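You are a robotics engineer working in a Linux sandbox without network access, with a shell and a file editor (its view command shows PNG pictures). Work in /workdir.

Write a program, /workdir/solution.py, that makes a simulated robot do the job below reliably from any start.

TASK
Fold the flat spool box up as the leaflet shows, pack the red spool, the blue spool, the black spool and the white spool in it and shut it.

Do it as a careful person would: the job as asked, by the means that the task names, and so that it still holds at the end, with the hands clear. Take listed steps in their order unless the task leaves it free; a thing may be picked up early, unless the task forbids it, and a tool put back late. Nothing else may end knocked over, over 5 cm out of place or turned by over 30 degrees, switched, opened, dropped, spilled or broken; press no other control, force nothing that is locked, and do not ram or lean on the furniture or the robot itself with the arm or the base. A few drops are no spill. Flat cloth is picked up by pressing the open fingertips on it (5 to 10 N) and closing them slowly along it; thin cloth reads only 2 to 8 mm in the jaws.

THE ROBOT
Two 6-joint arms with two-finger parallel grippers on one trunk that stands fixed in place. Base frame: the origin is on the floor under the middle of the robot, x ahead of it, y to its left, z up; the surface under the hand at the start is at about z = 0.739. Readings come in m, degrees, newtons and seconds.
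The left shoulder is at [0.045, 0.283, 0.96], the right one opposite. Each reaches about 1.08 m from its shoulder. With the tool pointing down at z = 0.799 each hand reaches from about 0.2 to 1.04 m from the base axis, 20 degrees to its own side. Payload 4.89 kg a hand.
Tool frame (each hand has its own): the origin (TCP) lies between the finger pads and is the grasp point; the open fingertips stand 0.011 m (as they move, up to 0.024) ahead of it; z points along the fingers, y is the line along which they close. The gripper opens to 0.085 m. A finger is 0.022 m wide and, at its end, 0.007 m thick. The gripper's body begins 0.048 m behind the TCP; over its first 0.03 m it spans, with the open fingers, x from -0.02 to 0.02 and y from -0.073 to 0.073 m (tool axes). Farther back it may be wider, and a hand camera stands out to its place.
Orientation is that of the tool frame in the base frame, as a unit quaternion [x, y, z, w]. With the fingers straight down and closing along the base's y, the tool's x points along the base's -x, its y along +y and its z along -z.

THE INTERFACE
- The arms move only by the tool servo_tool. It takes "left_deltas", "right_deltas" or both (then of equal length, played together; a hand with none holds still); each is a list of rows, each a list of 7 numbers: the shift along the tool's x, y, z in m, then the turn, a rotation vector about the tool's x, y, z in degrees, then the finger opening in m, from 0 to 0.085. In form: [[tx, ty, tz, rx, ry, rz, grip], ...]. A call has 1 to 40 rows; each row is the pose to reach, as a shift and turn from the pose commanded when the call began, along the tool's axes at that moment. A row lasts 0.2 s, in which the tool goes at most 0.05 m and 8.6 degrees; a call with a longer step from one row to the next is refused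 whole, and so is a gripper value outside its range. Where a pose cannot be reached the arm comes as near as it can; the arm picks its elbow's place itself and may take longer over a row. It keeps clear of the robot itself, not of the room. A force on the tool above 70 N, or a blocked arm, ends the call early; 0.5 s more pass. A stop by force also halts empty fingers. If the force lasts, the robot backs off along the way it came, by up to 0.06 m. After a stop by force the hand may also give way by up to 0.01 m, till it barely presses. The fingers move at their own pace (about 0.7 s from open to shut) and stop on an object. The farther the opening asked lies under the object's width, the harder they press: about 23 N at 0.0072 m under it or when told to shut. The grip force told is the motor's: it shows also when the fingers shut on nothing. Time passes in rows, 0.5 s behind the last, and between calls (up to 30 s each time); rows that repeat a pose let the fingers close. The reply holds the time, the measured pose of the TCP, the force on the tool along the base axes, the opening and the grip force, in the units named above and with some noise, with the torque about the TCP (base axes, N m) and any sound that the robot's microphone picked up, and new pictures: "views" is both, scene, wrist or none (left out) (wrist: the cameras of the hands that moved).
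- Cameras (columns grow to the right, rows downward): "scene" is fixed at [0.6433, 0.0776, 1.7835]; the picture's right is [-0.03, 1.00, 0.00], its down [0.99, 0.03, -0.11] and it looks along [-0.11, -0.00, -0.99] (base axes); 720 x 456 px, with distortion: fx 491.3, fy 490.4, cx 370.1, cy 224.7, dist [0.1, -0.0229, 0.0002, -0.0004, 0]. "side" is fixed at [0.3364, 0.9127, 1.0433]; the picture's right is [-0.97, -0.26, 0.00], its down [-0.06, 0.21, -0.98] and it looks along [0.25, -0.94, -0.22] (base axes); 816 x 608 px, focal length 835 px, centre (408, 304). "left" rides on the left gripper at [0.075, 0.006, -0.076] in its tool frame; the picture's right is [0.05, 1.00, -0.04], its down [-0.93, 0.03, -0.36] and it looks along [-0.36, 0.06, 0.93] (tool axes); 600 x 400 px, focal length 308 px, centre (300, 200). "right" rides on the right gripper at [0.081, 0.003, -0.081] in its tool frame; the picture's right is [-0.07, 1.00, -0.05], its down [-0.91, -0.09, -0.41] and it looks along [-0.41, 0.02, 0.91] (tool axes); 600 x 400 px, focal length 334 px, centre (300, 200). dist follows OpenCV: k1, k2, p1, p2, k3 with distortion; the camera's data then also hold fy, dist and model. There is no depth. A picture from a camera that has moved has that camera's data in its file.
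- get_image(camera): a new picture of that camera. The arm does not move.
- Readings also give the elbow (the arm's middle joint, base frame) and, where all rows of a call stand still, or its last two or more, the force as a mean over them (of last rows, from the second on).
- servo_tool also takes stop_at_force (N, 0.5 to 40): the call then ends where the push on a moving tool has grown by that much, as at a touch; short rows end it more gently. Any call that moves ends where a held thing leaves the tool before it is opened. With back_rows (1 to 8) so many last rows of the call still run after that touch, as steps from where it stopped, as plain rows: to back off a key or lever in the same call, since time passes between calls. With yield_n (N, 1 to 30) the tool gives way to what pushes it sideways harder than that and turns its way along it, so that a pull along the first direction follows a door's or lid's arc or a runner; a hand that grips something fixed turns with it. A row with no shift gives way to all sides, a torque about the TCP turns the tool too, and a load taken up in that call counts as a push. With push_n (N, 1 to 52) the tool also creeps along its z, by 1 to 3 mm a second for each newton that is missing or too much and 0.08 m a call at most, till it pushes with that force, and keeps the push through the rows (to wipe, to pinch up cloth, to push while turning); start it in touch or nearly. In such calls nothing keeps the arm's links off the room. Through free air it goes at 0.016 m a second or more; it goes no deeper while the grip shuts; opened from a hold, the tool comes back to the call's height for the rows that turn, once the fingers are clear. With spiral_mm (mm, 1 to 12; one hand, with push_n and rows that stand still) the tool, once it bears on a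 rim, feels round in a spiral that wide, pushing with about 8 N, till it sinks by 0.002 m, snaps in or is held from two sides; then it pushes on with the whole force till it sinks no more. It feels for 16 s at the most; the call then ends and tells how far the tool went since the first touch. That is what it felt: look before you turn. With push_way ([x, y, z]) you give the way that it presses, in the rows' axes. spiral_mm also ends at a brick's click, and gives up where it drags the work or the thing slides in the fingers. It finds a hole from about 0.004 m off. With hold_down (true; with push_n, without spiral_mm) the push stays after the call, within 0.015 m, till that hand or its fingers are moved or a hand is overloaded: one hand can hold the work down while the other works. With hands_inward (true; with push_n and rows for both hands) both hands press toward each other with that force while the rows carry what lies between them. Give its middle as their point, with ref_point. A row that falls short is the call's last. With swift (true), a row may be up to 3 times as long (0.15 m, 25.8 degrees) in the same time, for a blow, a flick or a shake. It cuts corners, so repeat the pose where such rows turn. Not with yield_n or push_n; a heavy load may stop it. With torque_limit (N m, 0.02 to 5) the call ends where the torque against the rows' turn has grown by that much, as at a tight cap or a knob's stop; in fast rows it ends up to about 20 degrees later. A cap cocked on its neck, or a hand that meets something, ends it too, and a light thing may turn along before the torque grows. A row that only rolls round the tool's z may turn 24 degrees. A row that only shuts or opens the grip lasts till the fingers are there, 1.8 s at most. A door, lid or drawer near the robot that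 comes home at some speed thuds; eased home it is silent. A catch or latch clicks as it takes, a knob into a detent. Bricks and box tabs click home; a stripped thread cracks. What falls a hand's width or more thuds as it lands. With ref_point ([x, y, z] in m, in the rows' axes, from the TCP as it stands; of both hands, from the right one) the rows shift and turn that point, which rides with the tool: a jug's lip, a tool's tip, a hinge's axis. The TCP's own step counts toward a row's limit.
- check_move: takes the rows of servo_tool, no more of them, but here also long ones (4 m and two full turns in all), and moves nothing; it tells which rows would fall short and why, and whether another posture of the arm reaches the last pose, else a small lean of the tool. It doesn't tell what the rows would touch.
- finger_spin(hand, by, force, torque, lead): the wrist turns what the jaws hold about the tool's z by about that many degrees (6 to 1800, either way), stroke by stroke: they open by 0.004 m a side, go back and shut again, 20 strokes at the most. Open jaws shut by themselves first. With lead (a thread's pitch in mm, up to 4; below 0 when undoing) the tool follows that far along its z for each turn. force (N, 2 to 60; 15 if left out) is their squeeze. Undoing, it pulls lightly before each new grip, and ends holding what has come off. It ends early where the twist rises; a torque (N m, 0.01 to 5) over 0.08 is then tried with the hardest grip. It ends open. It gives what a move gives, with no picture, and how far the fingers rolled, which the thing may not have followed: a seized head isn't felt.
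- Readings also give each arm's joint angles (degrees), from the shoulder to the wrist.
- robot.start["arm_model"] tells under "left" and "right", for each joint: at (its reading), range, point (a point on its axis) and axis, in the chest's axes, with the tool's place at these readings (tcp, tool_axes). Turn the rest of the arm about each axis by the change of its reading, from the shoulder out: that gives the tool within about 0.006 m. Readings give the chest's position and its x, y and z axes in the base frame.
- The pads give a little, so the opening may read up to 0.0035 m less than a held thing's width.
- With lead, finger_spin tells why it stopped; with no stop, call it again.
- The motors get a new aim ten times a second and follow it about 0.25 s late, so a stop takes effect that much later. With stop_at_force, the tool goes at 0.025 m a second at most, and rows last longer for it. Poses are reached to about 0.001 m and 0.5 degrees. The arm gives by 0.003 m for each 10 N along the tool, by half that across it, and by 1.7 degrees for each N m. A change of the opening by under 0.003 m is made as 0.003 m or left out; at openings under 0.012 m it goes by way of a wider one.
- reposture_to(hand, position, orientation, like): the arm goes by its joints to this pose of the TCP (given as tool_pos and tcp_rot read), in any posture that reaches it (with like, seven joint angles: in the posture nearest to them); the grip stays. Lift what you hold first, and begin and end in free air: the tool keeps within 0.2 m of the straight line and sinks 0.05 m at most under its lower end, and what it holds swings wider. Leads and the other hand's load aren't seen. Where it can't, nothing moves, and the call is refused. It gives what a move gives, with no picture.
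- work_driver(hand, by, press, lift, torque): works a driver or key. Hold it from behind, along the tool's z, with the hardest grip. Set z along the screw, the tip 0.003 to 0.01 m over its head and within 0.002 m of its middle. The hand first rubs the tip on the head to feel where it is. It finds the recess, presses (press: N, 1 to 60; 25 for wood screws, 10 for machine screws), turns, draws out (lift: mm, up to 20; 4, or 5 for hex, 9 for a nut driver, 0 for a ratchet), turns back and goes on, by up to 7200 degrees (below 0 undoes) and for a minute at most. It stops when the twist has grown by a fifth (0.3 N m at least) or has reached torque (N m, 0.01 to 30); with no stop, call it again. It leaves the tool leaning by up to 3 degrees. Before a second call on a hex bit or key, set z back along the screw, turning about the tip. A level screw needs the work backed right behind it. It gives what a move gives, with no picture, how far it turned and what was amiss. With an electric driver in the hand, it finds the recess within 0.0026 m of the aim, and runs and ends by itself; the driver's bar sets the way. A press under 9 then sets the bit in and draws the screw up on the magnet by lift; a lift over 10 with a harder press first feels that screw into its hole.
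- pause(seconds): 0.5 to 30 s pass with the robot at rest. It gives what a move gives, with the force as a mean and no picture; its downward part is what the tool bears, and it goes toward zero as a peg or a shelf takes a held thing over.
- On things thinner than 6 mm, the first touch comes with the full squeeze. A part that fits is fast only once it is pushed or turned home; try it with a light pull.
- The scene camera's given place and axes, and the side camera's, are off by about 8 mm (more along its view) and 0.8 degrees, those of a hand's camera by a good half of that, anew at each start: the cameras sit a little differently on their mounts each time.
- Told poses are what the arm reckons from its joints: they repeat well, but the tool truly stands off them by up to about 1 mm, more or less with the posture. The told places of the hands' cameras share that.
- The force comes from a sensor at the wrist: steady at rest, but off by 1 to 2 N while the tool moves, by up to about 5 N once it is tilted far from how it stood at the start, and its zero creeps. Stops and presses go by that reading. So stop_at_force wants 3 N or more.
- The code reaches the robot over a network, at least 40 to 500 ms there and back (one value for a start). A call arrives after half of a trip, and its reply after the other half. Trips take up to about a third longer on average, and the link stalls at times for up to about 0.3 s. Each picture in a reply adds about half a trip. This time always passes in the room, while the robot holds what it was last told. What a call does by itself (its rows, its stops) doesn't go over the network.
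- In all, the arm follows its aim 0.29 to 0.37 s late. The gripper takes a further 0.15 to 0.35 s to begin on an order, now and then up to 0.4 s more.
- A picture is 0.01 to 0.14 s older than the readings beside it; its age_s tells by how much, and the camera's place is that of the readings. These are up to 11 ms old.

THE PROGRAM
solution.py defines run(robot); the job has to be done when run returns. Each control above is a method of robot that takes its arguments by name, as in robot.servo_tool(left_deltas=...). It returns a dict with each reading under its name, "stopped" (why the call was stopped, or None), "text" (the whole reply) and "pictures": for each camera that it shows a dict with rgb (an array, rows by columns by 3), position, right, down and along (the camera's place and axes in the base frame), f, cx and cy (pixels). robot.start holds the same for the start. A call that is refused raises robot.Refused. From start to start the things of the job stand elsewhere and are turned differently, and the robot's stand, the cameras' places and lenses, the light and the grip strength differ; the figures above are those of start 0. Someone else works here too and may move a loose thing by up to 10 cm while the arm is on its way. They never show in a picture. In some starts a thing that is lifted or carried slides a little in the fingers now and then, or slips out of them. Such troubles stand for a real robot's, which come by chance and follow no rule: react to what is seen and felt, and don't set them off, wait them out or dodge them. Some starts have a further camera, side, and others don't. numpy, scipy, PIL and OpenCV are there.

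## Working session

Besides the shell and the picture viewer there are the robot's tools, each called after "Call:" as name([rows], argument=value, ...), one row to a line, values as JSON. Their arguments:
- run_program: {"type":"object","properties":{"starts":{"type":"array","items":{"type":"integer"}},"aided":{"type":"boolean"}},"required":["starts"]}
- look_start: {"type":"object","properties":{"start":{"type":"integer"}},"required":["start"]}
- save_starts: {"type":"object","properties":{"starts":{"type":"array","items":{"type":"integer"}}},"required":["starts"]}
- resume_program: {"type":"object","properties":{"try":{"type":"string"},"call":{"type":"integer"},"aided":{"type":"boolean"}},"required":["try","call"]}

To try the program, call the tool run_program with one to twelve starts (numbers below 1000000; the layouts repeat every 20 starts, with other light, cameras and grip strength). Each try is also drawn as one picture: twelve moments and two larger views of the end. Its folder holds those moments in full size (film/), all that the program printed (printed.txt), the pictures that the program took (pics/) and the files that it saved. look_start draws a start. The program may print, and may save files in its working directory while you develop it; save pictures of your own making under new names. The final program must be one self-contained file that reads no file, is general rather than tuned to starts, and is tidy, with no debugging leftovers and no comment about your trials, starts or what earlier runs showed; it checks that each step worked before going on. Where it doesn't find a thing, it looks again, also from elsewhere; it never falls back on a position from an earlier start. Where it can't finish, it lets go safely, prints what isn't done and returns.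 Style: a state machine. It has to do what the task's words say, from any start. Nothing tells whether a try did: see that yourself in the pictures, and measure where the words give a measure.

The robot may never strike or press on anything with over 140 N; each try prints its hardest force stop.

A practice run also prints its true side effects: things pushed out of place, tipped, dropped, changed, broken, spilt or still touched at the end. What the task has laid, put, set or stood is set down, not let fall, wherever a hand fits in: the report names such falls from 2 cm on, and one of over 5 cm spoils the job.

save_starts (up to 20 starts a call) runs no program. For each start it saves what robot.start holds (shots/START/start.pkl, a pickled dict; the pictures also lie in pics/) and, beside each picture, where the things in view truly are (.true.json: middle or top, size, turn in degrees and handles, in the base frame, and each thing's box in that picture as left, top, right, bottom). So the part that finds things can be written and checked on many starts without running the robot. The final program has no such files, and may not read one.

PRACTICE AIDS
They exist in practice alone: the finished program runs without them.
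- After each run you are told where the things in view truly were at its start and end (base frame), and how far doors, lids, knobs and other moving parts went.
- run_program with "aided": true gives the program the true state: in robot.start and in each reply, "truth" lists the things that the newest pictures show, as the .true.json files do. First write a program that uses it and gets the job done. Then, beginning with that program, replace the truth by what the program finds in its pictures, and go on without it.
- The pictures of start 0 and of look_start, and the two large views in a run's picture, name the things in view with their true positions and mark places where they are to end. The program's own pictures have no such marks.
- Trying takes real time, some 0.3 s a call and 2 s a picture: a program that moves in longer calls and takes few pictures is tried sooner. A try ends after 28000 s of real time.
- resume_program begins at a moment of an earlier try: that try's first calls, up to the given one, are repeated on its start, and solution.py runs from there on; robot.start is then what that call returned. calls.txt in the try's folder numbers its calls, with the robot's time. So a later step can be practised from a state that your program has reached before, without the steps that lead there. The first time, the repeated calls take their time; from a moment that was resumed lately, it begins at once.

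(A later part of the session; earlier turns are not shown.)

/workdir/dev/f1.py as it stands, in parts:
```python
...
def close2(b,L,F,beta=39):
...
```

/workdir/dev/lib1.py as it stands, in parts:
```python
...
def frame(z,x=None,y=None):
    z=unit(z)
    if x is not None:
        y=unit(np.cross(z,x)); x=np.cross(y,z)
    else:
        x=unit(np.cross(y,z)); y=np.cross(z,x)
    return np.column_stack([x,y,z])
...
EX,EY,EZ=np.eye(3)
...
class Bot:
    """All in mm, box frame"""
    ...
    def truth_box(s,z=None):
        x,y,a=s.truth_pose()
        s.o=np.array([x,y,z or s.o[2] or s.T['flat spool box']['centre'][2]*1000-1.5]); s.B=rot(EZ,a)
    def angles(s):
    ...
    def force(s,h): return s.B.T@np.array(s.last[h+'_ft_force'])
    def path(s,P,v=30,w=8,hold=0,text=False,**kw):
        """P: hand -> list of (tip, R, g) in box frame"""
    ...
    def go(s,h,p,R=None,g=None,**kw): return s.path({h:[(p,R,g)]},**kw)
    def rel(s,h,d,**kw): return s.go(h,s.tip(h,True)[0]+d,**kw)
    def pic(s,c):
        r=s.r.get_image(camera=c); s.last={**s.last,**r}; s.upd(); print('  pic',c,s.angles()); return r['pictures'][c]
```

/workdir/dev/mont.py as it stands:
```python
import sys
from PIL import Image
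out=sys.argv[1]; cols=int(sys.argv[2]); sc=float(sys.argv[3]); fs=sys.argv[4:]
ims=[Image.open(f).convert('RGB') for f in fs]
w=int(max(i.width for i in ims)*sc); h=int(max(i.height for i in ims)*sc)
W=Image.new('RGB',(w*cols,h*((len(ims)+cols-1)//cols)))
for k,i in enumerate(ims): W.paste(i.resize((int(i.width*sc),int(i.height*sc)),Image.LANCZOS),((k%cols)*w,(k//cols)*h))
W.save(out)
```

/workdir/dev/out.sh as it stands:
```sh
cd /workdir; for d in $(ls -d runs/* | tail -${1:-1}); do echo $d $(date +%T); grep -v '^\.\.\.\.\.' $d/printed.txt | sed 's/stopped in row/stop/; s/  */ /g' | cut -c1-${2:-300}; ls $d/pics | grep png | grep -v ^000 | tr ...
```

```bash
cd /workdir && bash dev/out.sh | cut -c1-200
```

```text
runs/025_start10 09:44:47
 pic side bw=40 fw=89 iw=89 lbe=86 ls=90 lf=19 rbe=86 rs=90 wt=90 box 609.6,-78.8,3.6
peak bw=43 lid=1 lf=153 box 610.4,-78.8,3.6 [-3.6 4.2 3.4]
red 52.400000000000006 [ 0.2 -0.2 -0.9]
blue 52.400000000000006 [ 0.2 -0.2 -1.4]
black 52.400000000000006 [-0.3 0.8 -0.6]
white 52.400000000000006 [-0. -0.1 -2. ]
 pic scene bw=39 llw=55 lid=0 lf=92 rlw=55
 pic side 
474.2 l [122.6 202.6 121.8] F[-0.8 0.4 1.6] g0.0 | r [-122.8 204.2 120.4] F[-0.2 0.6 0.5] g0.0 
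476.7 l [ 88.1 202.8 122.1] F[3.2 0.1 2.1] g0.0 | r [-88.5 204.6 120. ] F[-4.4 2.7 0.9] g0.0 bw=36 llw=92 rlw=91
 pic side 
479.2 l [ 87.9 151.6 154.8] F[ 2.2 -0.1 -0.2] g0.0 | r [-88.2 152.9 152.9] F[-3. 1.9 -0.6] g0.0 bw=55 lid=2 rbe=87
481.2 l [ 87.6 94.5 167.9] F[3.3 0.9 1.2] g0.0 | r [-88.5 95.6 165.7] F[-3.7 1.4 0.2] g0.0 bw=73 lbe=88 lid=5 rbe=88 rlw=93
483.2 l [ 87.9 43.2 161.3] F[2.1 0.8 1.5] g0.0 | r [-88.6 44.2 159.7] F[-2.7 1.8 0.4] g0.0 bw=88 lbe=89 lid=8 rbe=89
485.1 l [ 87.8 3.4 139.4] F[2.5 0.9 1. ] g0.0 | r [-88.3 5. 137.6] F[-3.1 1.9 0.4] g0.0 bw=91 lid=24 box 610.4,-79.9,3.6
486.7 l [ 88.1 -19.6 114.4] F[2.5 1.4 1.7] g0.0 | r [-88. -18.5 113.4] F[-2.8 2.2 0. ] g0.0 lid=39
488.1 l [ 88.2 -30.9 95.5] F[2. 2. 1.8] g0.0 | r [-88.3 -30.1 94. ] F[-3.6 0.9 0.5] g0.0 lid=49
489.5 l [ 87.9 -38.3 74.6] F[2.8 1. 1.6] g0.0 | r [-88.8 -37.5 73. ] F[-3. 0.2 1.3] g0.0 llw=91 lid=59
490.9 l [ 87.7 -41.7 52.4] F[ 2.6 -0.7 2.3] g0.0 | r [-89.1 -41.4 51.1] F[-2.7 0.9 0.2] g0.0 lid=70
 pic side 
493.3 l [105.7 -41.7 51.9] F[-1.3 0.4 1.4] g0.0 | r [-106.3 -41.2 51.1] F[0.5 0.9 0.6] g0.0 llw=88 rlw=87
497.2 l [ -0.3 -45. 109.8] F[0.3 0.4 0. ] g0.0 | r [ -60.6 -249.1 149.8] F[-0.4 0.8 0.5] g0.0 
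498.6 l [ -0.2 -45.4 75.8] F[1.1 0. 2.6] g0.0 lid=75
499.8 l [ -0.2 -46.6 66.9] F[-0.6 2.8 5.9] g0.0 lid=79
501.0 l [ -0.4 -46.6 66.5] F[-3.3 6.6 18.7] g0.0 
502.2 l [ -0.2 -46.9 65.8] F[-5.1 10.7 28.7] g0.0 iw=84 wt=95
503.5 l [ -0.2 -47. 65.7] F[-7.9 14. 41.5] g0.0 
504.7 l [ -0.2 -47. 65.6] F[-9.5 15.8 49.3] g0.0 
peak [-8.9 15. 49.3]
516.4 l [ 0.1 -47.3 65.9] F[-3.3 9.6 20.6] g0.0 
518.8 l [ -0.2 100.7 206.7] F[0.1 0.2 0. ] g0.0 bw=88 lid=81 lf=88

 pic left 
 pic side 
154_side.png 155_side.png 156_left.png 156_scene.png 165_left.png 165_scene.png 174_left.png 174_scene.png 226_scene.png 227_side.png 230_side.png 239_side.png 254_left.png 255_side.png 208 550.0 s ge
```

```bash
cd /workdir && cat > dev/e4.py <<'EOF'
def run(robot):
    b=Bot(robot); b.pic('side'); b.truth_box(743.7); L='left'
    b.go(L,[0,-48,80])
    for z in (58,52,46,42,39): b.go(L,[0,86.65-np.sqrt(136**2-(z-42)**2),z],hold=1)
    b.last=b.r.pause(seconds=10); print('peak',b.angles(),b.force(L))
    b.rel(L,[0,0,15]); b.rel(L,[0,150,150]); b.last=b.r.pause(seconds=30); print(b.angles()); b.last=b.r.pause(seconds=30); b.pic('side')
    print('.'*3000)
EOF
cat dev/lib1.py dev/f1.py dev/e4.py > solution.py
```

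```text
(no output)
```

Call:
resume_program(try="025_start10", call=208, aided=true)

```text
start 10: the program ran to its end; ended at 634 s after 13 calls; force stops 1, the hardest at 72 N; side effects: none; picture: runs/026_start10/film.png
truly, at the start (base frame, m): flat spool box middle [0.605, -0.076, 0.745], turned 4.0 degrees; red spool middle [0.582, 0.312, 0.755], turned -46.0 degrees; flat spool box inside top [0.605, -0.074, 0.747], turned 4.0 degrees; blue spool middle [0.504, -0.378, 0.755], turned -70.0 degrees; black spool middle [0.702, -0.356, 0.755], turned -160.0 degrees; white spool middle [0.849, 0.16, 0.755], turned -143.0 degrees; flat spool box inner wall middle [0.617, -0.227, 0.745], turned to 0.0 degrees (shut 90.0, open 0.0); flat spool box wall top middle [0.615, -0.205, 0.745], turned to 0.0 degrees (shut 90.0, open 0.0); flat spool box left lid wing middle [0.497, 0.126, 0.745], turned to 0.0 degrees (shut 90.0, open 0.0); flat spool box lid middle [0.589, 0.131, 0.745], turned to 0.0 degrees (shut 90.0, open 0.0); flat spool box left front ear middle [0.513, -0.191, 0.745], turned to 0.0 degrees (shut 90.0, open 0.0); flat spool box lid flap middle [0.582, 0.227, 0.745], turned to 0.0 degrees (shut 90.0, open 0.0); flat spool box front wall middle [0.614, -0.182, 0.745], turned to -0.0 degrees (shut 90.0, open 0.0); flat spool box back wall middle [0.597, 0.03, 0.745], turned to -0.0 degrees (shut 90.0, open 0.0); flat spool box left back ear middle [0.497, 0.021, 0.745], turned to 0.0 degrees (shut 90.0, open 0.0); flat spool box right lid wing middle [0.68, 0.14, 0.745], turned to 0.0 degrees (shut 90.0, open 0.0)
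truly, at the end (base frame, m): flat spool box middle [0.61, -0.08, 0.746], turned 4.0 degrees; red spool middle [0.575, -0.049, 0.758], turned -45.0 degrees; flat spool box inside top [0.61, -0.079, 0.747], turned 4.0 degrees; blue spool middle [0.581, -0.112, 0.758], turned -70.0 degrees; black spool middle [0.645, -0.107, 0.758], turned -159.0 degrees; white spool middle [0.639, -0.044, 0.758], turned -143.0 degrees; flat spool box lid middle [0.61, -0.074, 0.799], turned to 78.9 degrees (shut 90.0, open 0.0); flat spool box lid flap middle [0.616, -0.157, 0.799], turned to 91.3 degrees (shut 90.0, open 0.0); flat spool box wall top middle [0.616, -0.164, 0.784], turned to 95.2 degrees (shut 90.0, open 0.0); flat spool box back wall middle [0.604, 0.006, 0.765], turned to 90.6 degrees (shut 90.0, open 0.0); flat spool box front wall middle [0.616, -0.167, 0.765], turned to 89.2 degrees (shut 90.0, open 0.0); flat spool box left back ear middle [0.545, -0.002, 0.765], turned to 90.0 degrees (shut 90.0, open 0.0); flat spool box inner wall middle [0.616, -0.16, 0.765], turned to 83.7 degrees (shut 90.0, open 0.0); flat spool box right lid wing middle [0.688, -0.074, 0.785], turned to 87.1 degrees (shut 90.0, open 0.0); flat spool box left lid wing middle [0.533, -0.085, 0.785], turned to 87.1 degrees (shut 90.0, open 0.0); flat spool box right side middle [0.692, -0.074, 0.765], turned to 89.9 degrees (shut 90.0, open 0.0)
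truly, parts that move: flat spool box inner wall turns from 90 (shut) to 0 (open) degrees: 0 at the start, 0 to 88.9 on the way, 83.7 at the end; flat spool box wall top turns from 90 (shut) to 0 (open) degrees: 0 at the start, 0 to 95.4 on the way, 95.2 at the end; flat spool box left lid wing turns from 90 (shut) to 0 (open) degrees: 0 at the start, -0.1 to 99 on the way, 87.1 at the end; flat spool box lid turns from 90 (shut) to 0 (open) degrees: 0 at the start, -1.6 to 79.8 on the way, 78.9 at the end; flat spool box left front ear turns from 90 (shut) to 0 (open) degrees: 0 at the start, 0 to 0 on the way, 0 at the end; flat spool box lid flap turns from 90 (shut) to 0 (open) degrees: 0 at the start, 0 to 152.9 on the way, 91.3 at the end; flat spool box front wall turns from 90 (shut) to 0 (open) degrees: -0 at the start, -0 to 89.2 on the way, 89.2 at the end; flat spool box back wall turns from 90 (shut) to 0 (open) degrees: -0 at the start, -0 to 90.8 on the way, 90.6 at the end
...................................................................................................................................................................................................................................................................................................................................................................................................................................................................................................................................................................................................................................................................................................................................................................................................................................................................................................................................................................................................................................................................................................................................................................................................................................................................................................................................................................................................................................................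................................................................................................................................................................................................................................................................................................................................................................................................................................................................................................................................................................................................................................................................................................................................................................................................................................................................................................................................................................................................................................................................................................................................................
```

```bash
cd /workdir && bash dev/out.sh | cut -c1-200
```

```text
runs/026_start10 09:51:22
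 pic side bw=90 fw=89 iw=84 lbe=90 llw=87 lid=80 lf=90 rbe=90 rlw=87 wt=95 box 610.0,-80.0,4.0
551.9 l [ -0.3 -48.2 80.2] F[0.5 0.7 0.4] g0.0 ls=90 rs=90
553.1 l [ -0.2 -48. 66.6] F[-4.1 4.5 16.7] g0.0 
554.4 l [ -0.2 -48.3 66.4] F[-8. 8.8 29.2] g0.0 
555.6 l [ -0.1 -48.7 66.2] F[-10.9 11.5 41. ] g0.0 
556.8 l [ -0. -48.9 66.1] F[-9.9 13.1 48.3] g0.0 SHORT 
558.0 l [ 0.1 -48.8 66.9] F[-1.8 2.3 5.5] g0.0 stop 2 
peak [-2.3 3. 5.8]
569.8 l [ 0.6 -49. 79.4] F[0.2 0.3 0.2] g0.0 
572.2 l [ 0.9 101.8 229.1] F[-0. -0.4 0.5] g0.0 

 pic side 
257_side.png 258_side.png 271_side.png 221 633.8 s get_image
```

```bash
cd /workdir && cat > dev/e4.py <<'EOF'
def run(robot):
    b=Bot(robot); b.pic('side'); b.truth_box(743.7); L='left'; F='right'
    R=frame([0,1,-1],x=-EX)
    b.path({L:[([0,-45,100],frame([0,-.2,-1],x=-EX)),([0,-45,72],)],F:[([0,-110,80],R),([0,-92,50],)]})
    b.go(F,[0,-80.5,50],v=4,hold=1)
    for z in (64,58): b.go(L,[0,-45,z],hold=1)
    b.go(F,[0,-140,100])
    for z in (52,47,44,41): b.go(L,[0,-47,z],hold=1)
    b.last=b.r.pause(seconds=10); print('peak',b.angles(),b.force(L))
    b.rel(L,[0,0,15]); b.rel(L,[0,150,150]); b.last=b.r.pause(seconds=30); print(b.angles()); b.last=b.r.pause(seconds=30); b.pic('side')
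    print('.'*3000)
EOF
cat dev/lib1.py dev/f1.py dev/e4.py > solution.py
```

```text
(no output)
```

Call:
resume_program(try="025_start10", call=208, aided=true)

```text
start 10: the program ran to its end; ended at 638 s after 16 calls; force stops 0; side effects: none; picture: runs/027_start10/film.png
truly, at the start (base frame, m): flat spool box middle [0.605, -0.076, 0.745], turned 4.0 degrees; red spool middle [0.582, 0.312, 0.755], turned -46.0 degrees; flat spool box inside top [0.605, -0.074, 0.747], turned 4.0 degrees; blue spool middle [0.504, -0.378, 0.755], turned -70.0 degrees; black spool middle [0.702, -0.356, 0.755], turned -160.0 degrees; white spool middle [0.849, 0.16, 0.755], turned -143.0 degrees; flat spool box inner wall middle [0.617, -0.227, 0.745], turned to 0.0 degrees (shut 90.0, open 0.0); flat spool box wall top middle [0.615, -0.205, 0.745], turned to 0.0 degrees (shut 90.0, open 0.0); flat spool box left lid wing middle [0.497, 0.126, 0.745], turned to 0.0 degrees (shut 90.0, open 0.0); flat spool box lid middle [0.589, 0.131, 0.745], turned to 0.0 degrees (shut 90.0, open 0.0); flat spool box left front ear middle [0.513, -0.191, 0.745], turned to 0.0 degrees (shut 90.0, open 0.0); flat spool box lid flap middle [0.582, 0.227, 0.745], turned to 0.0 degrees (shut 90.0, open 0.0); flat spool box front wall middle [0.614, -0.182, 0.745], turned to -0.0 degrees (shut 90.0, open 0.0); flat spool box back wall middle [0.597, 0.03, 0.745], turned to -0.0 degrees (shut 90.0, open 0.0); flat spool box left back ear middle [0.497, 0.021, 0.745], turned to 0.0 degrees (shut 90.0, open 0.0); flat spool box right lid wing middle [0.68, 0.14, 0.745], turned to 0.0 degrees (shut 90.0, open 0.0)
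truly, at the end (base frame, m): flat spool box middle [0.61, -0.08, 0.746], turned 4.0 degrees; flat spool box inside top [0.61, -0.078, 0.747], turned 4.0 degrees; flat spool box wall top middle [0.616, -0.163, 0.784], turned to 95.1 degrees (shut 90.0, open 0.0); flat spool box front wall middle [0.616, -0.167, 0.765], turned to 89.2 degrees (shut 90.0, open 0.0); flat spool box lid flap middle [0.616, -0.156, 0.768], turned to 91.3 degrees (shut 90.0, open 0.0); flat spool box inner wall middle [0.616, -0.16, 0.765], turned to 83.8 degrees (shut 90.0, open 0.0); flat spool box lid middle [0.61, -0.076, 0.784], turned to 89.8 degrees (shut 90.0, open 0.0); flat spool box left lid wing middle [0.532, -0.084, 0.769], turned to 87.1 degrees (shut 90.0, open 0.0); flat spool box right lid wing middle [0.687, -0.073, 0.769], turned to 87.1 degrees (shut 90.0, open 0.0); flat spool box left side middle [0.529, -0.086, 0.765], turned to 89.9 degrees (shut 90.0, open 0.0); flat spool box right side middle [0.691, -0.074, 0.765], turned to 89.9 degrees (shut 90.0, open 0.0); flat spool box back wall middle [0.604, 0.006, 0.765], turned to 90.6 degrees (shut 90.0, open 0.0); flat spool box left back ear middle [0.545, -0.001, 0.765], turned to 90.0 degrees (shut 90.0, open 0.0); leaflet middle [0.901, -0.236, 0.877], turned -85.0 degrees
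truly, parts that move: flat spool box inner wall turns from 90 (shut) to 0 (open) degrees: 0 at the start, 0 to 83.8 on the way, 83.8 at the end; flat spool box wall top turns from 90 (shut) to 0 (open) degrees: 0 at the start, 0 to 95.2 on the way, 95.1 at the end; flat spool box left lid wing turns from 90 (shut) to 0 (open) degrees: 0 at the start, 0 to 87.1 on the way, 87.1 at the end; flat spool box lid turns from 90 (shut) to 0 (open) degrees: 0 at the start, 0 to 89.8 on the way, 89.8 at the end; flat spool box left front ear turns from 90 (shut) to 0 (open) degrees: 0 at the start, 0 to 0 on the way, 0 at the end; flat spool box lid flap turns from 90 (shut) to 0 (open) degrees: 0 at the start, 0 to 94.2 on the way, 91.3 at the end; flat spool box front wall turns from 90 (shut) to 0 (open) degrees: -0 at the start, -0 to 89.2 on the way, 89.2 at the end; flat spool box back wall turns from 90 (shut) to 0 (open) degrees: -0 at the start, -0 to 90.6 on the way, 90.6 at the end
........................................................................................................................................................................................................................................................................................................................................................................................................................................................................................................................................................................................................................................................................................................................................................................................................................................................................................................................................................................................................................................................................................................................................................................................................................................................................................................................................................................................................................................................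...........................................................................................................................................................................................................................................................................................................................................................................................................................................................................................................................................................................................................................................................................................................................................................................................................................................................................................................................................................................................................................................................................................................................................
```

```bash
cd /workdir && bash dev/out.sh | cut -c1-200
```

```text
runs/027_start10 09:55:12
 pic side bw=90 fw=89 iw=84 llw=87 ls=90 lid=80 lf=90 rlw=87 rs=90 wt=95 box 610.0,-80.0,4.1
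552.1 l [ -0.3 -45.7 72.3] F[-0.4 0.7 1.6] g0.0 | r [ 0.1 -91.8 49.5] F[1.4 2.4 1.3] g0.0 
553.8 r [ 0. -80.7 49.8] F[1.5 1.3 0.6] g0.0 lf=93
555.0 l [ 0.1 -45.9 66. ] F[-1. 0.3 4. ] g0.0 
556.2 l [ 0.1 -45.8 59.8] F[-0.7 -0. 4. ] g0.0 lid=83 lf=94
557.6 r [ -0.5 -140.2 99.9] F[1.2 2.3 0.6] g0.0 
558.9 l [ -0.1 -46.5 53. ] F[-0.1 0.9 3.1] g0.0 lid=85
560.1 l [ -0.2 -46.6 48.4] F[-0.7 0.1 3.1] g0.0 lid=87 lf=93
561.3 l [ -0.1 -47. 45. ] F[-0.8 0.5 3.7] g0.0 lid=88
562.5 l [ -0.1 -47. 42.7] F[-0.7 0.3 3.8] g0.0 lid=89 lf=91
peak [-0.7 0.2 2. ]
574.3 l [ -0.2 -46.6 56.8] F[-0.5 0. 0.8] g0.0 
576.7 l [ -0.1 103.6 206.8] F[-0.1 0.4 1. ] g0.0 

 pic side 
258_side.png 259_side.png 275_side.png 224 638.3 s get_image
```

```bash
cd /workdir
cp dev/e4.py dev/e4_guide.py; cat dev/stats.py | head -30; python -c "
import json;d=json.load(open('/workdir/shots/0/pics/000_scene.true.json'));print(str(d)[:900])"; cat shots/0/pics/000_scene.json; cat shots/0/pics/000_left.json
```

```text
import json,glob,numpy as np,pickle
names=set()
for s in range(20):
    T={}
    for f in glob.glob(f'shots/{s}/pics/*.true.json'):
        for t in json.load(open(f))['things']: T[t['name']]=t
    names|=set(T)
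    b=T['flat spool box']
    d=pickle.load(open(f'shots/{s}/start.pkl','rb'))
    print(s,b['centre'],b['size'],b['yaw'],b['foot_top_z'],T['flat spool box inside']['size'],[ (n[:3],T[n]['centre'][:2]) for n in T if n.endswith('spool')],[T[n]['size'] for n in T if n.endswith('spool')][:1], list(d['pictures']))
print(names)
{'time_s': 0.0, 'things': [{'name': 'flat spool box', 'centre': [0.633, 0.008, 0.741], 'size': [0.163, 0.173, 0.003], 'yaw': -13.0, 'tilt': 0, 'foot_top_z': [0.739, 0.742], 'box': [286, 215, 386, 313]}, {'name': 'red spool', 'centre': [0.571, 0.399, 0.751], 'size': [0.051, 0.051, 0.023], 'yaw': -99.0, 'tilt': 0, 'foot_top_z': [0.739, 0.762], 'box': [513, 225, 541, 251]}, {'name': 'flat spool box inside', 'top': [0.633, 0.01, 0.742], 'size': [0.136, 0.136], 'yaw': -13.0}, {'name': 'blue spool', 'centre': [0.74, -0.238, 0.751], 'size': [0.051, 0.051, 0.023], 'yaw': 87.0, 'tilt': 0, 'foot_top_z': [0.739, 0.762], 'box': [198, 301, 227, 328]}, {'name': 'black spool', 'centre': [0.503, 0.286, 0.751], 'size': [0.051, 0.051, 0.023], 'yaw': -131.0, 'tilt': 0, 'foot_top_z': [0.739, 0.762], 'box': [458, 191, 484, 217]}, {'name': 'white spool', 'centre': [0.525, -0.241, 0.751], 'size': [0.051, 0.051
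{"position": [0.6433, 0.0776, 1.7835], "right": [-0.0321, 0.9995, 0.0], "down": [0.9939, 0.0319, -0.1053], "along": [-0.1052, -0.0034, -0.9944], "f": 491.3, "cx": 370.1, "cy": 224.7, "fy": 490.4, "dist": [0.1, -0.0229, 0.0002, -0.0004, 0], "model": "radial", "age_s": 0.136}{"position": [0.4346, 0.2426, 1.1539], "right": [-0.0419, 0.9982, 0.0428], "down": [0.9332, 0.0239, 0.3584], "along": [0.3568, 0.055, -0.9326], "f": 308.2, "cx": 300.0, "cy": 200.0, "age_s": 0.137}
```

Call:
save_starts(starts=[20,21,22,23,24,25,26,27,28,29,30,31,32,33,34,35,36,37,38,39])

```text
shots/20: start.pkl, pics/000_scene.true.json, pics/000_right.true.json, pics/000_left.true.json, pics/000_side.true.json
shots/21: start.pkl, pics/000_scene.true.json, pics/000_right.true.json, pics/000_left.true.json, pics/000_side.true.json
shots/22: start.pkl, pics/000_scene.true.json, pics/000_right.true.json, pics/000_left.true.json, pics/000_side.true.json
shots/23: start.pkl, pics/000_scene.true.json, pics/000_right.true.json, pics/000_left.true.json, pics/000_side.true.json
shots/24: start.pkl, pics/000_scene.true.json, pics/000_right.true.json, pics/000_left.true.json, pics/000_side.true.json
shots/25: start.pkl, pics/000_scene.true.json, pics/000_right.true.json, pics/000_left.true.json, pics/000_side.true.json
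shots/26: start.pkl, pics/000_scene.true.json, pics/000_right.true.json, pics/000_left.true.json, pics/000_side.true.json
shots/27: start.pkl, pics/000_scene.true.json, pics/000_right.true.json, pics/000_left.true.json, pics/000_side.true.json
shots/28: start.pkl, pics/000_scene.true.json, pics/000_right.true.json, pics/000_left.true.json, pics/000_side.true.json
shots/29: start.pkl, pics/000_scene.true.json, pics/000_right.true.json, pics/000_left.true.json, pics/000_side.true.json
shots/30: start.pkl, pics/000_scene.true.json, pics/000_right.true.json, pics/000_left.true.json, pics/000_side.true.json
shots/31: start.pkl, pics/000_scene.true.json, pics/000_right.true.json, pics/000_left.true.json, pics/000_side.true.json
shots/32: start.pkl, pics/000_scene.true.json, pics/000_right.true.json, pics/000_left.true.json, pics/000_side.true.json
shots/33: start.pkl, pics/000_scene.true.json, pics/000_right.true.json, pics/000_left.true.json, pics/000_side.true.json
shots/34: start.pkl, pics/000_scene.true.json, pics/000_right.true.json, pics/000_left.true.json, pics/000_side.true.json
shots/35: start.pkl, pics/000_scene.true.json, pics/000_right.true.json, pics/000_left.true.json, pics/000_side.true.json
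shots/36: start.pkl, pics/000_scene.true.json, pics/000_right.true.json, pics/000_left.true.json, pics/000_side.true.json
shots/37: start.pkl, pics/000_scene.true.json, pics/000_right.true.json, pics/000_left.true.json, pics/000_side.true.json
shots/38: start.pkl, pics/000_scene.true.json, pics/000_right.true.json, pics/000_left.true.json, pics/000_side.true.json
shots/39: start.pkl, pics/000_scene.true.json, pics/000_right.true.json, pics/000_left.true.json, pics/000_side.true.json
```

```bash
cd /workdir && cat > dev/tr.py <<'EOF'
import json,glob,pickle,numpy as np
def truth(s):
    T={}
    for f in glob.glob(f'/workdir/shots/{s}/pics/*.true.json'):
        for t in json.load(open(f))['things']: T[t['name']]=t
    return T
def start(s): return pickle.load(open(f'/workdir/shots/{s}/start.pkl','rb'))
EOF
cd dev; python - <<'EOF'
from tr import *
for s in range(20):
  o=''
  for k in (s,s+20):
    T=truth(k); b=T['flat spool box']; sp=[T[n] for n in T if n.endswith('spool')]
    o+=f"{k} {b['centre']} {b['size'][:2]} {b['yaw']:.0f} sp{sp[0]['size'][1:]} t{max(x['tilt'] for x in sp)} {len(start(k)['pictures'])} | "
  l=T.get('leaflet'); print(o,l and (l['centre'][:2],l['yaw']))
print({k:type(v).__name__ for k,v in start(0)['pictures']['scene'].items()}); print(list(start(0)))
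print({(c,tuple(sorted(set(p)-{'rgb','position','right','down','along','f','cx','cy','age_s'})),p.get('model'),np.shape(p['rgb'])) for k in range(40) for c,p in start(k)['pictures'].items()})
EOF
cd ..; python dev/mont.py dev/m0.png 4 0.66 $(for i in $(seq 20 39); do echo shots/$i/pics/000_scene.png; done)
```

```text
0 [0.633, 0.008, 0.741] [0.163, 0.173] -13 sp[0.051, 0.023] t0 4 | 20 [0.633, 0.008, 0.741] [0.163, 0.173] -13 sp[0.051, 0.023] t0 4 |  None
1 [0.712, -0.035, 0.746] [0.163, 0.173] 22 sp[0.048, 0.023] t0 4 | 21 [0.712, -0.035, 0.746] [0.163, 0.173] 22 sp[0.048, 0.023] t0 4 |  None
2 [0.637, 0.029, 0.749] [0.163, 0.173] 168 sp[0.051, 0.026] t0 4 | 22 [0.637, 0.029, 0.749] [0.163, 0.173] 168 sp[0.051, 0.026] t0 4 |  None
3 [0.53, 0.004, 0.737] [0.163, 0.173] 15 sp[0.05, 0.026] t0 4 | 23 [0.53, 0.004, 0.737] [0.163, 0.173] 15 sp[0.05, 0.026] t0 4 |  None
4 [0.733, 0.007, 0.736] [0.163, 0.173] 148 sp[0.048, 0.025] t0 4 | 24 [0.733, 0.007, 0.736] [0.163, 0.173] 148 sp[0.048, 0.025] t0 4 |  None
5 [0.621, 0.051, 0.744] [0.163, 0.173] 52 sp[0.051, 0.023] t0 4 | 25 [0.621, 0.051, 0.744] [0.163, 0.173] 52 sp[0.051, 0.023] t0 4 |  None
6 [0.648, 0.012, 0.736] [0.163, 0.173] 11 sp[0.052, 0.026] t0 4 | 26 [0.648, 0.012, 0.736] [0.163, 0.173] 11 sp[0.052, 0.026] t0 4 |  None
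7 [0.677, -0.178, 0.733] [0.163, 0.173] 112 sp[0.05, 0.025] t0 4 | 27 [0.677, -0.178, 0.733] [0.163, 0.173] 112 sp[0.05, 0.025] t0 4 |  None
8 [0.665, -0.031, 0.733] [0.163, 0.173] 36 sp[0.047, 0.023] t0 4 | 28 [0.665, -0.031, 0.733] [0.163, 0.173] 36 sp[0.047, 0.023] t0 4 |  None
9 [0.565, -0.079, 0.744] [0.163, 0.173] 9 sp[0.049, 0.024] t0 4 | 29 [0.564, -0.079, 0.744] [0.163, 0.173] 9 sp[0.049, 0.024] t0 4 |  None
10 [0.605, -0.076, 0.745] [0.163, 0.173] 4 sp[0.053, 0.023] t0 4 | 30 [0.605, -0.076, 0.745] [0.163, 0.173] 4 sp[0.053, 0.023] t0 4 |  None
11 [0.61, 0.093, 0.745] [0.163, 0.173] 6 sp[0.051, 0.025] t0 4 | 31 [0.61, 0.093, 0.745] [0.163, 0.173] 6 sp[0.051, 0.025] t0 4 |  None
12 [0.635, 0.108, 0.737] [0.163, 0.173] -9 sp[0.052, 0.024] t0 4 | 32 [0.635, 0.108, 0.737] [0.163, 0.173] -9 sp[0.052, 0.024] t0 4 |  None
13 [0.67, -0.162, 0.745] [0.163, 0.173] -25 sp[0.049, 0.023] t0 4 | 33 [0.67, -0.162, 0.745] [0.163, 0.173] -25 sp[0.049, 0.023] t0 4 |  None
14 [0.742, -0.183, 0.744] [0.163, 0.173] 5 sp[0.049, 0.022] t0 4 | 34 [0.742, -0.183, 0.744] [0.163, 0.173] 5 sp[0.049, 0.022] t0 4 |  None
15 [0.71, -0.219, 0.735] [0.163, 0.173] 6 sp[0.048, 0.025] t0 4 | 35 [0.71, -0.219, 0.735] [0.163, 0.173] 6 sp[0.048, 0.025] t0 4 |  None
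16 [0.649, -0.092, 0.738] [0.163, 0.173] 32 sp[0.048, 0.023] t0 4 | 36 [0.649, -0.092, 0.738] [0.163, 0.173] 32 sp[0.048, 0.023] t0 4 |  None
17 [0.59, 0.014, 0.747] [0.163, 0.173] -31 sp[0.048, 0.023] t0 4 | 37 [0.59, 0.014, 0.747] [0.163, 0.173] -31 sp[0.048, 0.023] t0 4 |  None
18 [0.753, -0.084, 0.75] [0.163, 0.173] 9 sp[0.054, 0.024] t0 4 | 38 [0.753, -0.084, 0.75] [0.163, 0.173] 9 sp[0.054, 0.024] t0 4 |  None
19 [0.522, -0.145, 0.75] [0.163, 0.173] 5 sp[0.05, 0.023] t0 4 | 39 [0.522, -0.145, 0.75] [0.163, 0.173] 5 sp[0.05, 0.023] t0 4 |  ([0.826, -0.121], -93.0)
{'position': 'ndarray', 'right': 'ndarray', 'down': 'ndarray', 'along': 'ndarray', 'f': 'float', 'cx': 'float', 'cy': 'float', 'fy': 'float', 'dist': 'ndarray', 'model': 'str', 'age_s': 'float', 'rgb': 'ndarray'}
['stopped', 'text', 't', 'left_tool_pos', 'left_tcp_rot', 'left_ft_force', 'left_ft_torque', 'left_opening', 'left_grip_force', 'left_joint angles', 'left_elbow', 'right_tool_pos', 'right_tcp_rot', 'right_ft_force', 'right_ft_torque', 'right_opening', 'right_grip_force', 'right_joint angles', 'right_elbow', 'chest position', 'chest axes', 'pictures', 'arm_model']
{('left', (), None, (400, 600, 3)), ('right', (), None, (400, 600, 3)), ('side', (), None, (608, 816, 3)), ('scene', ('dist', 'fy', 'model'), 'radial', (456, 720, 3))}
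```

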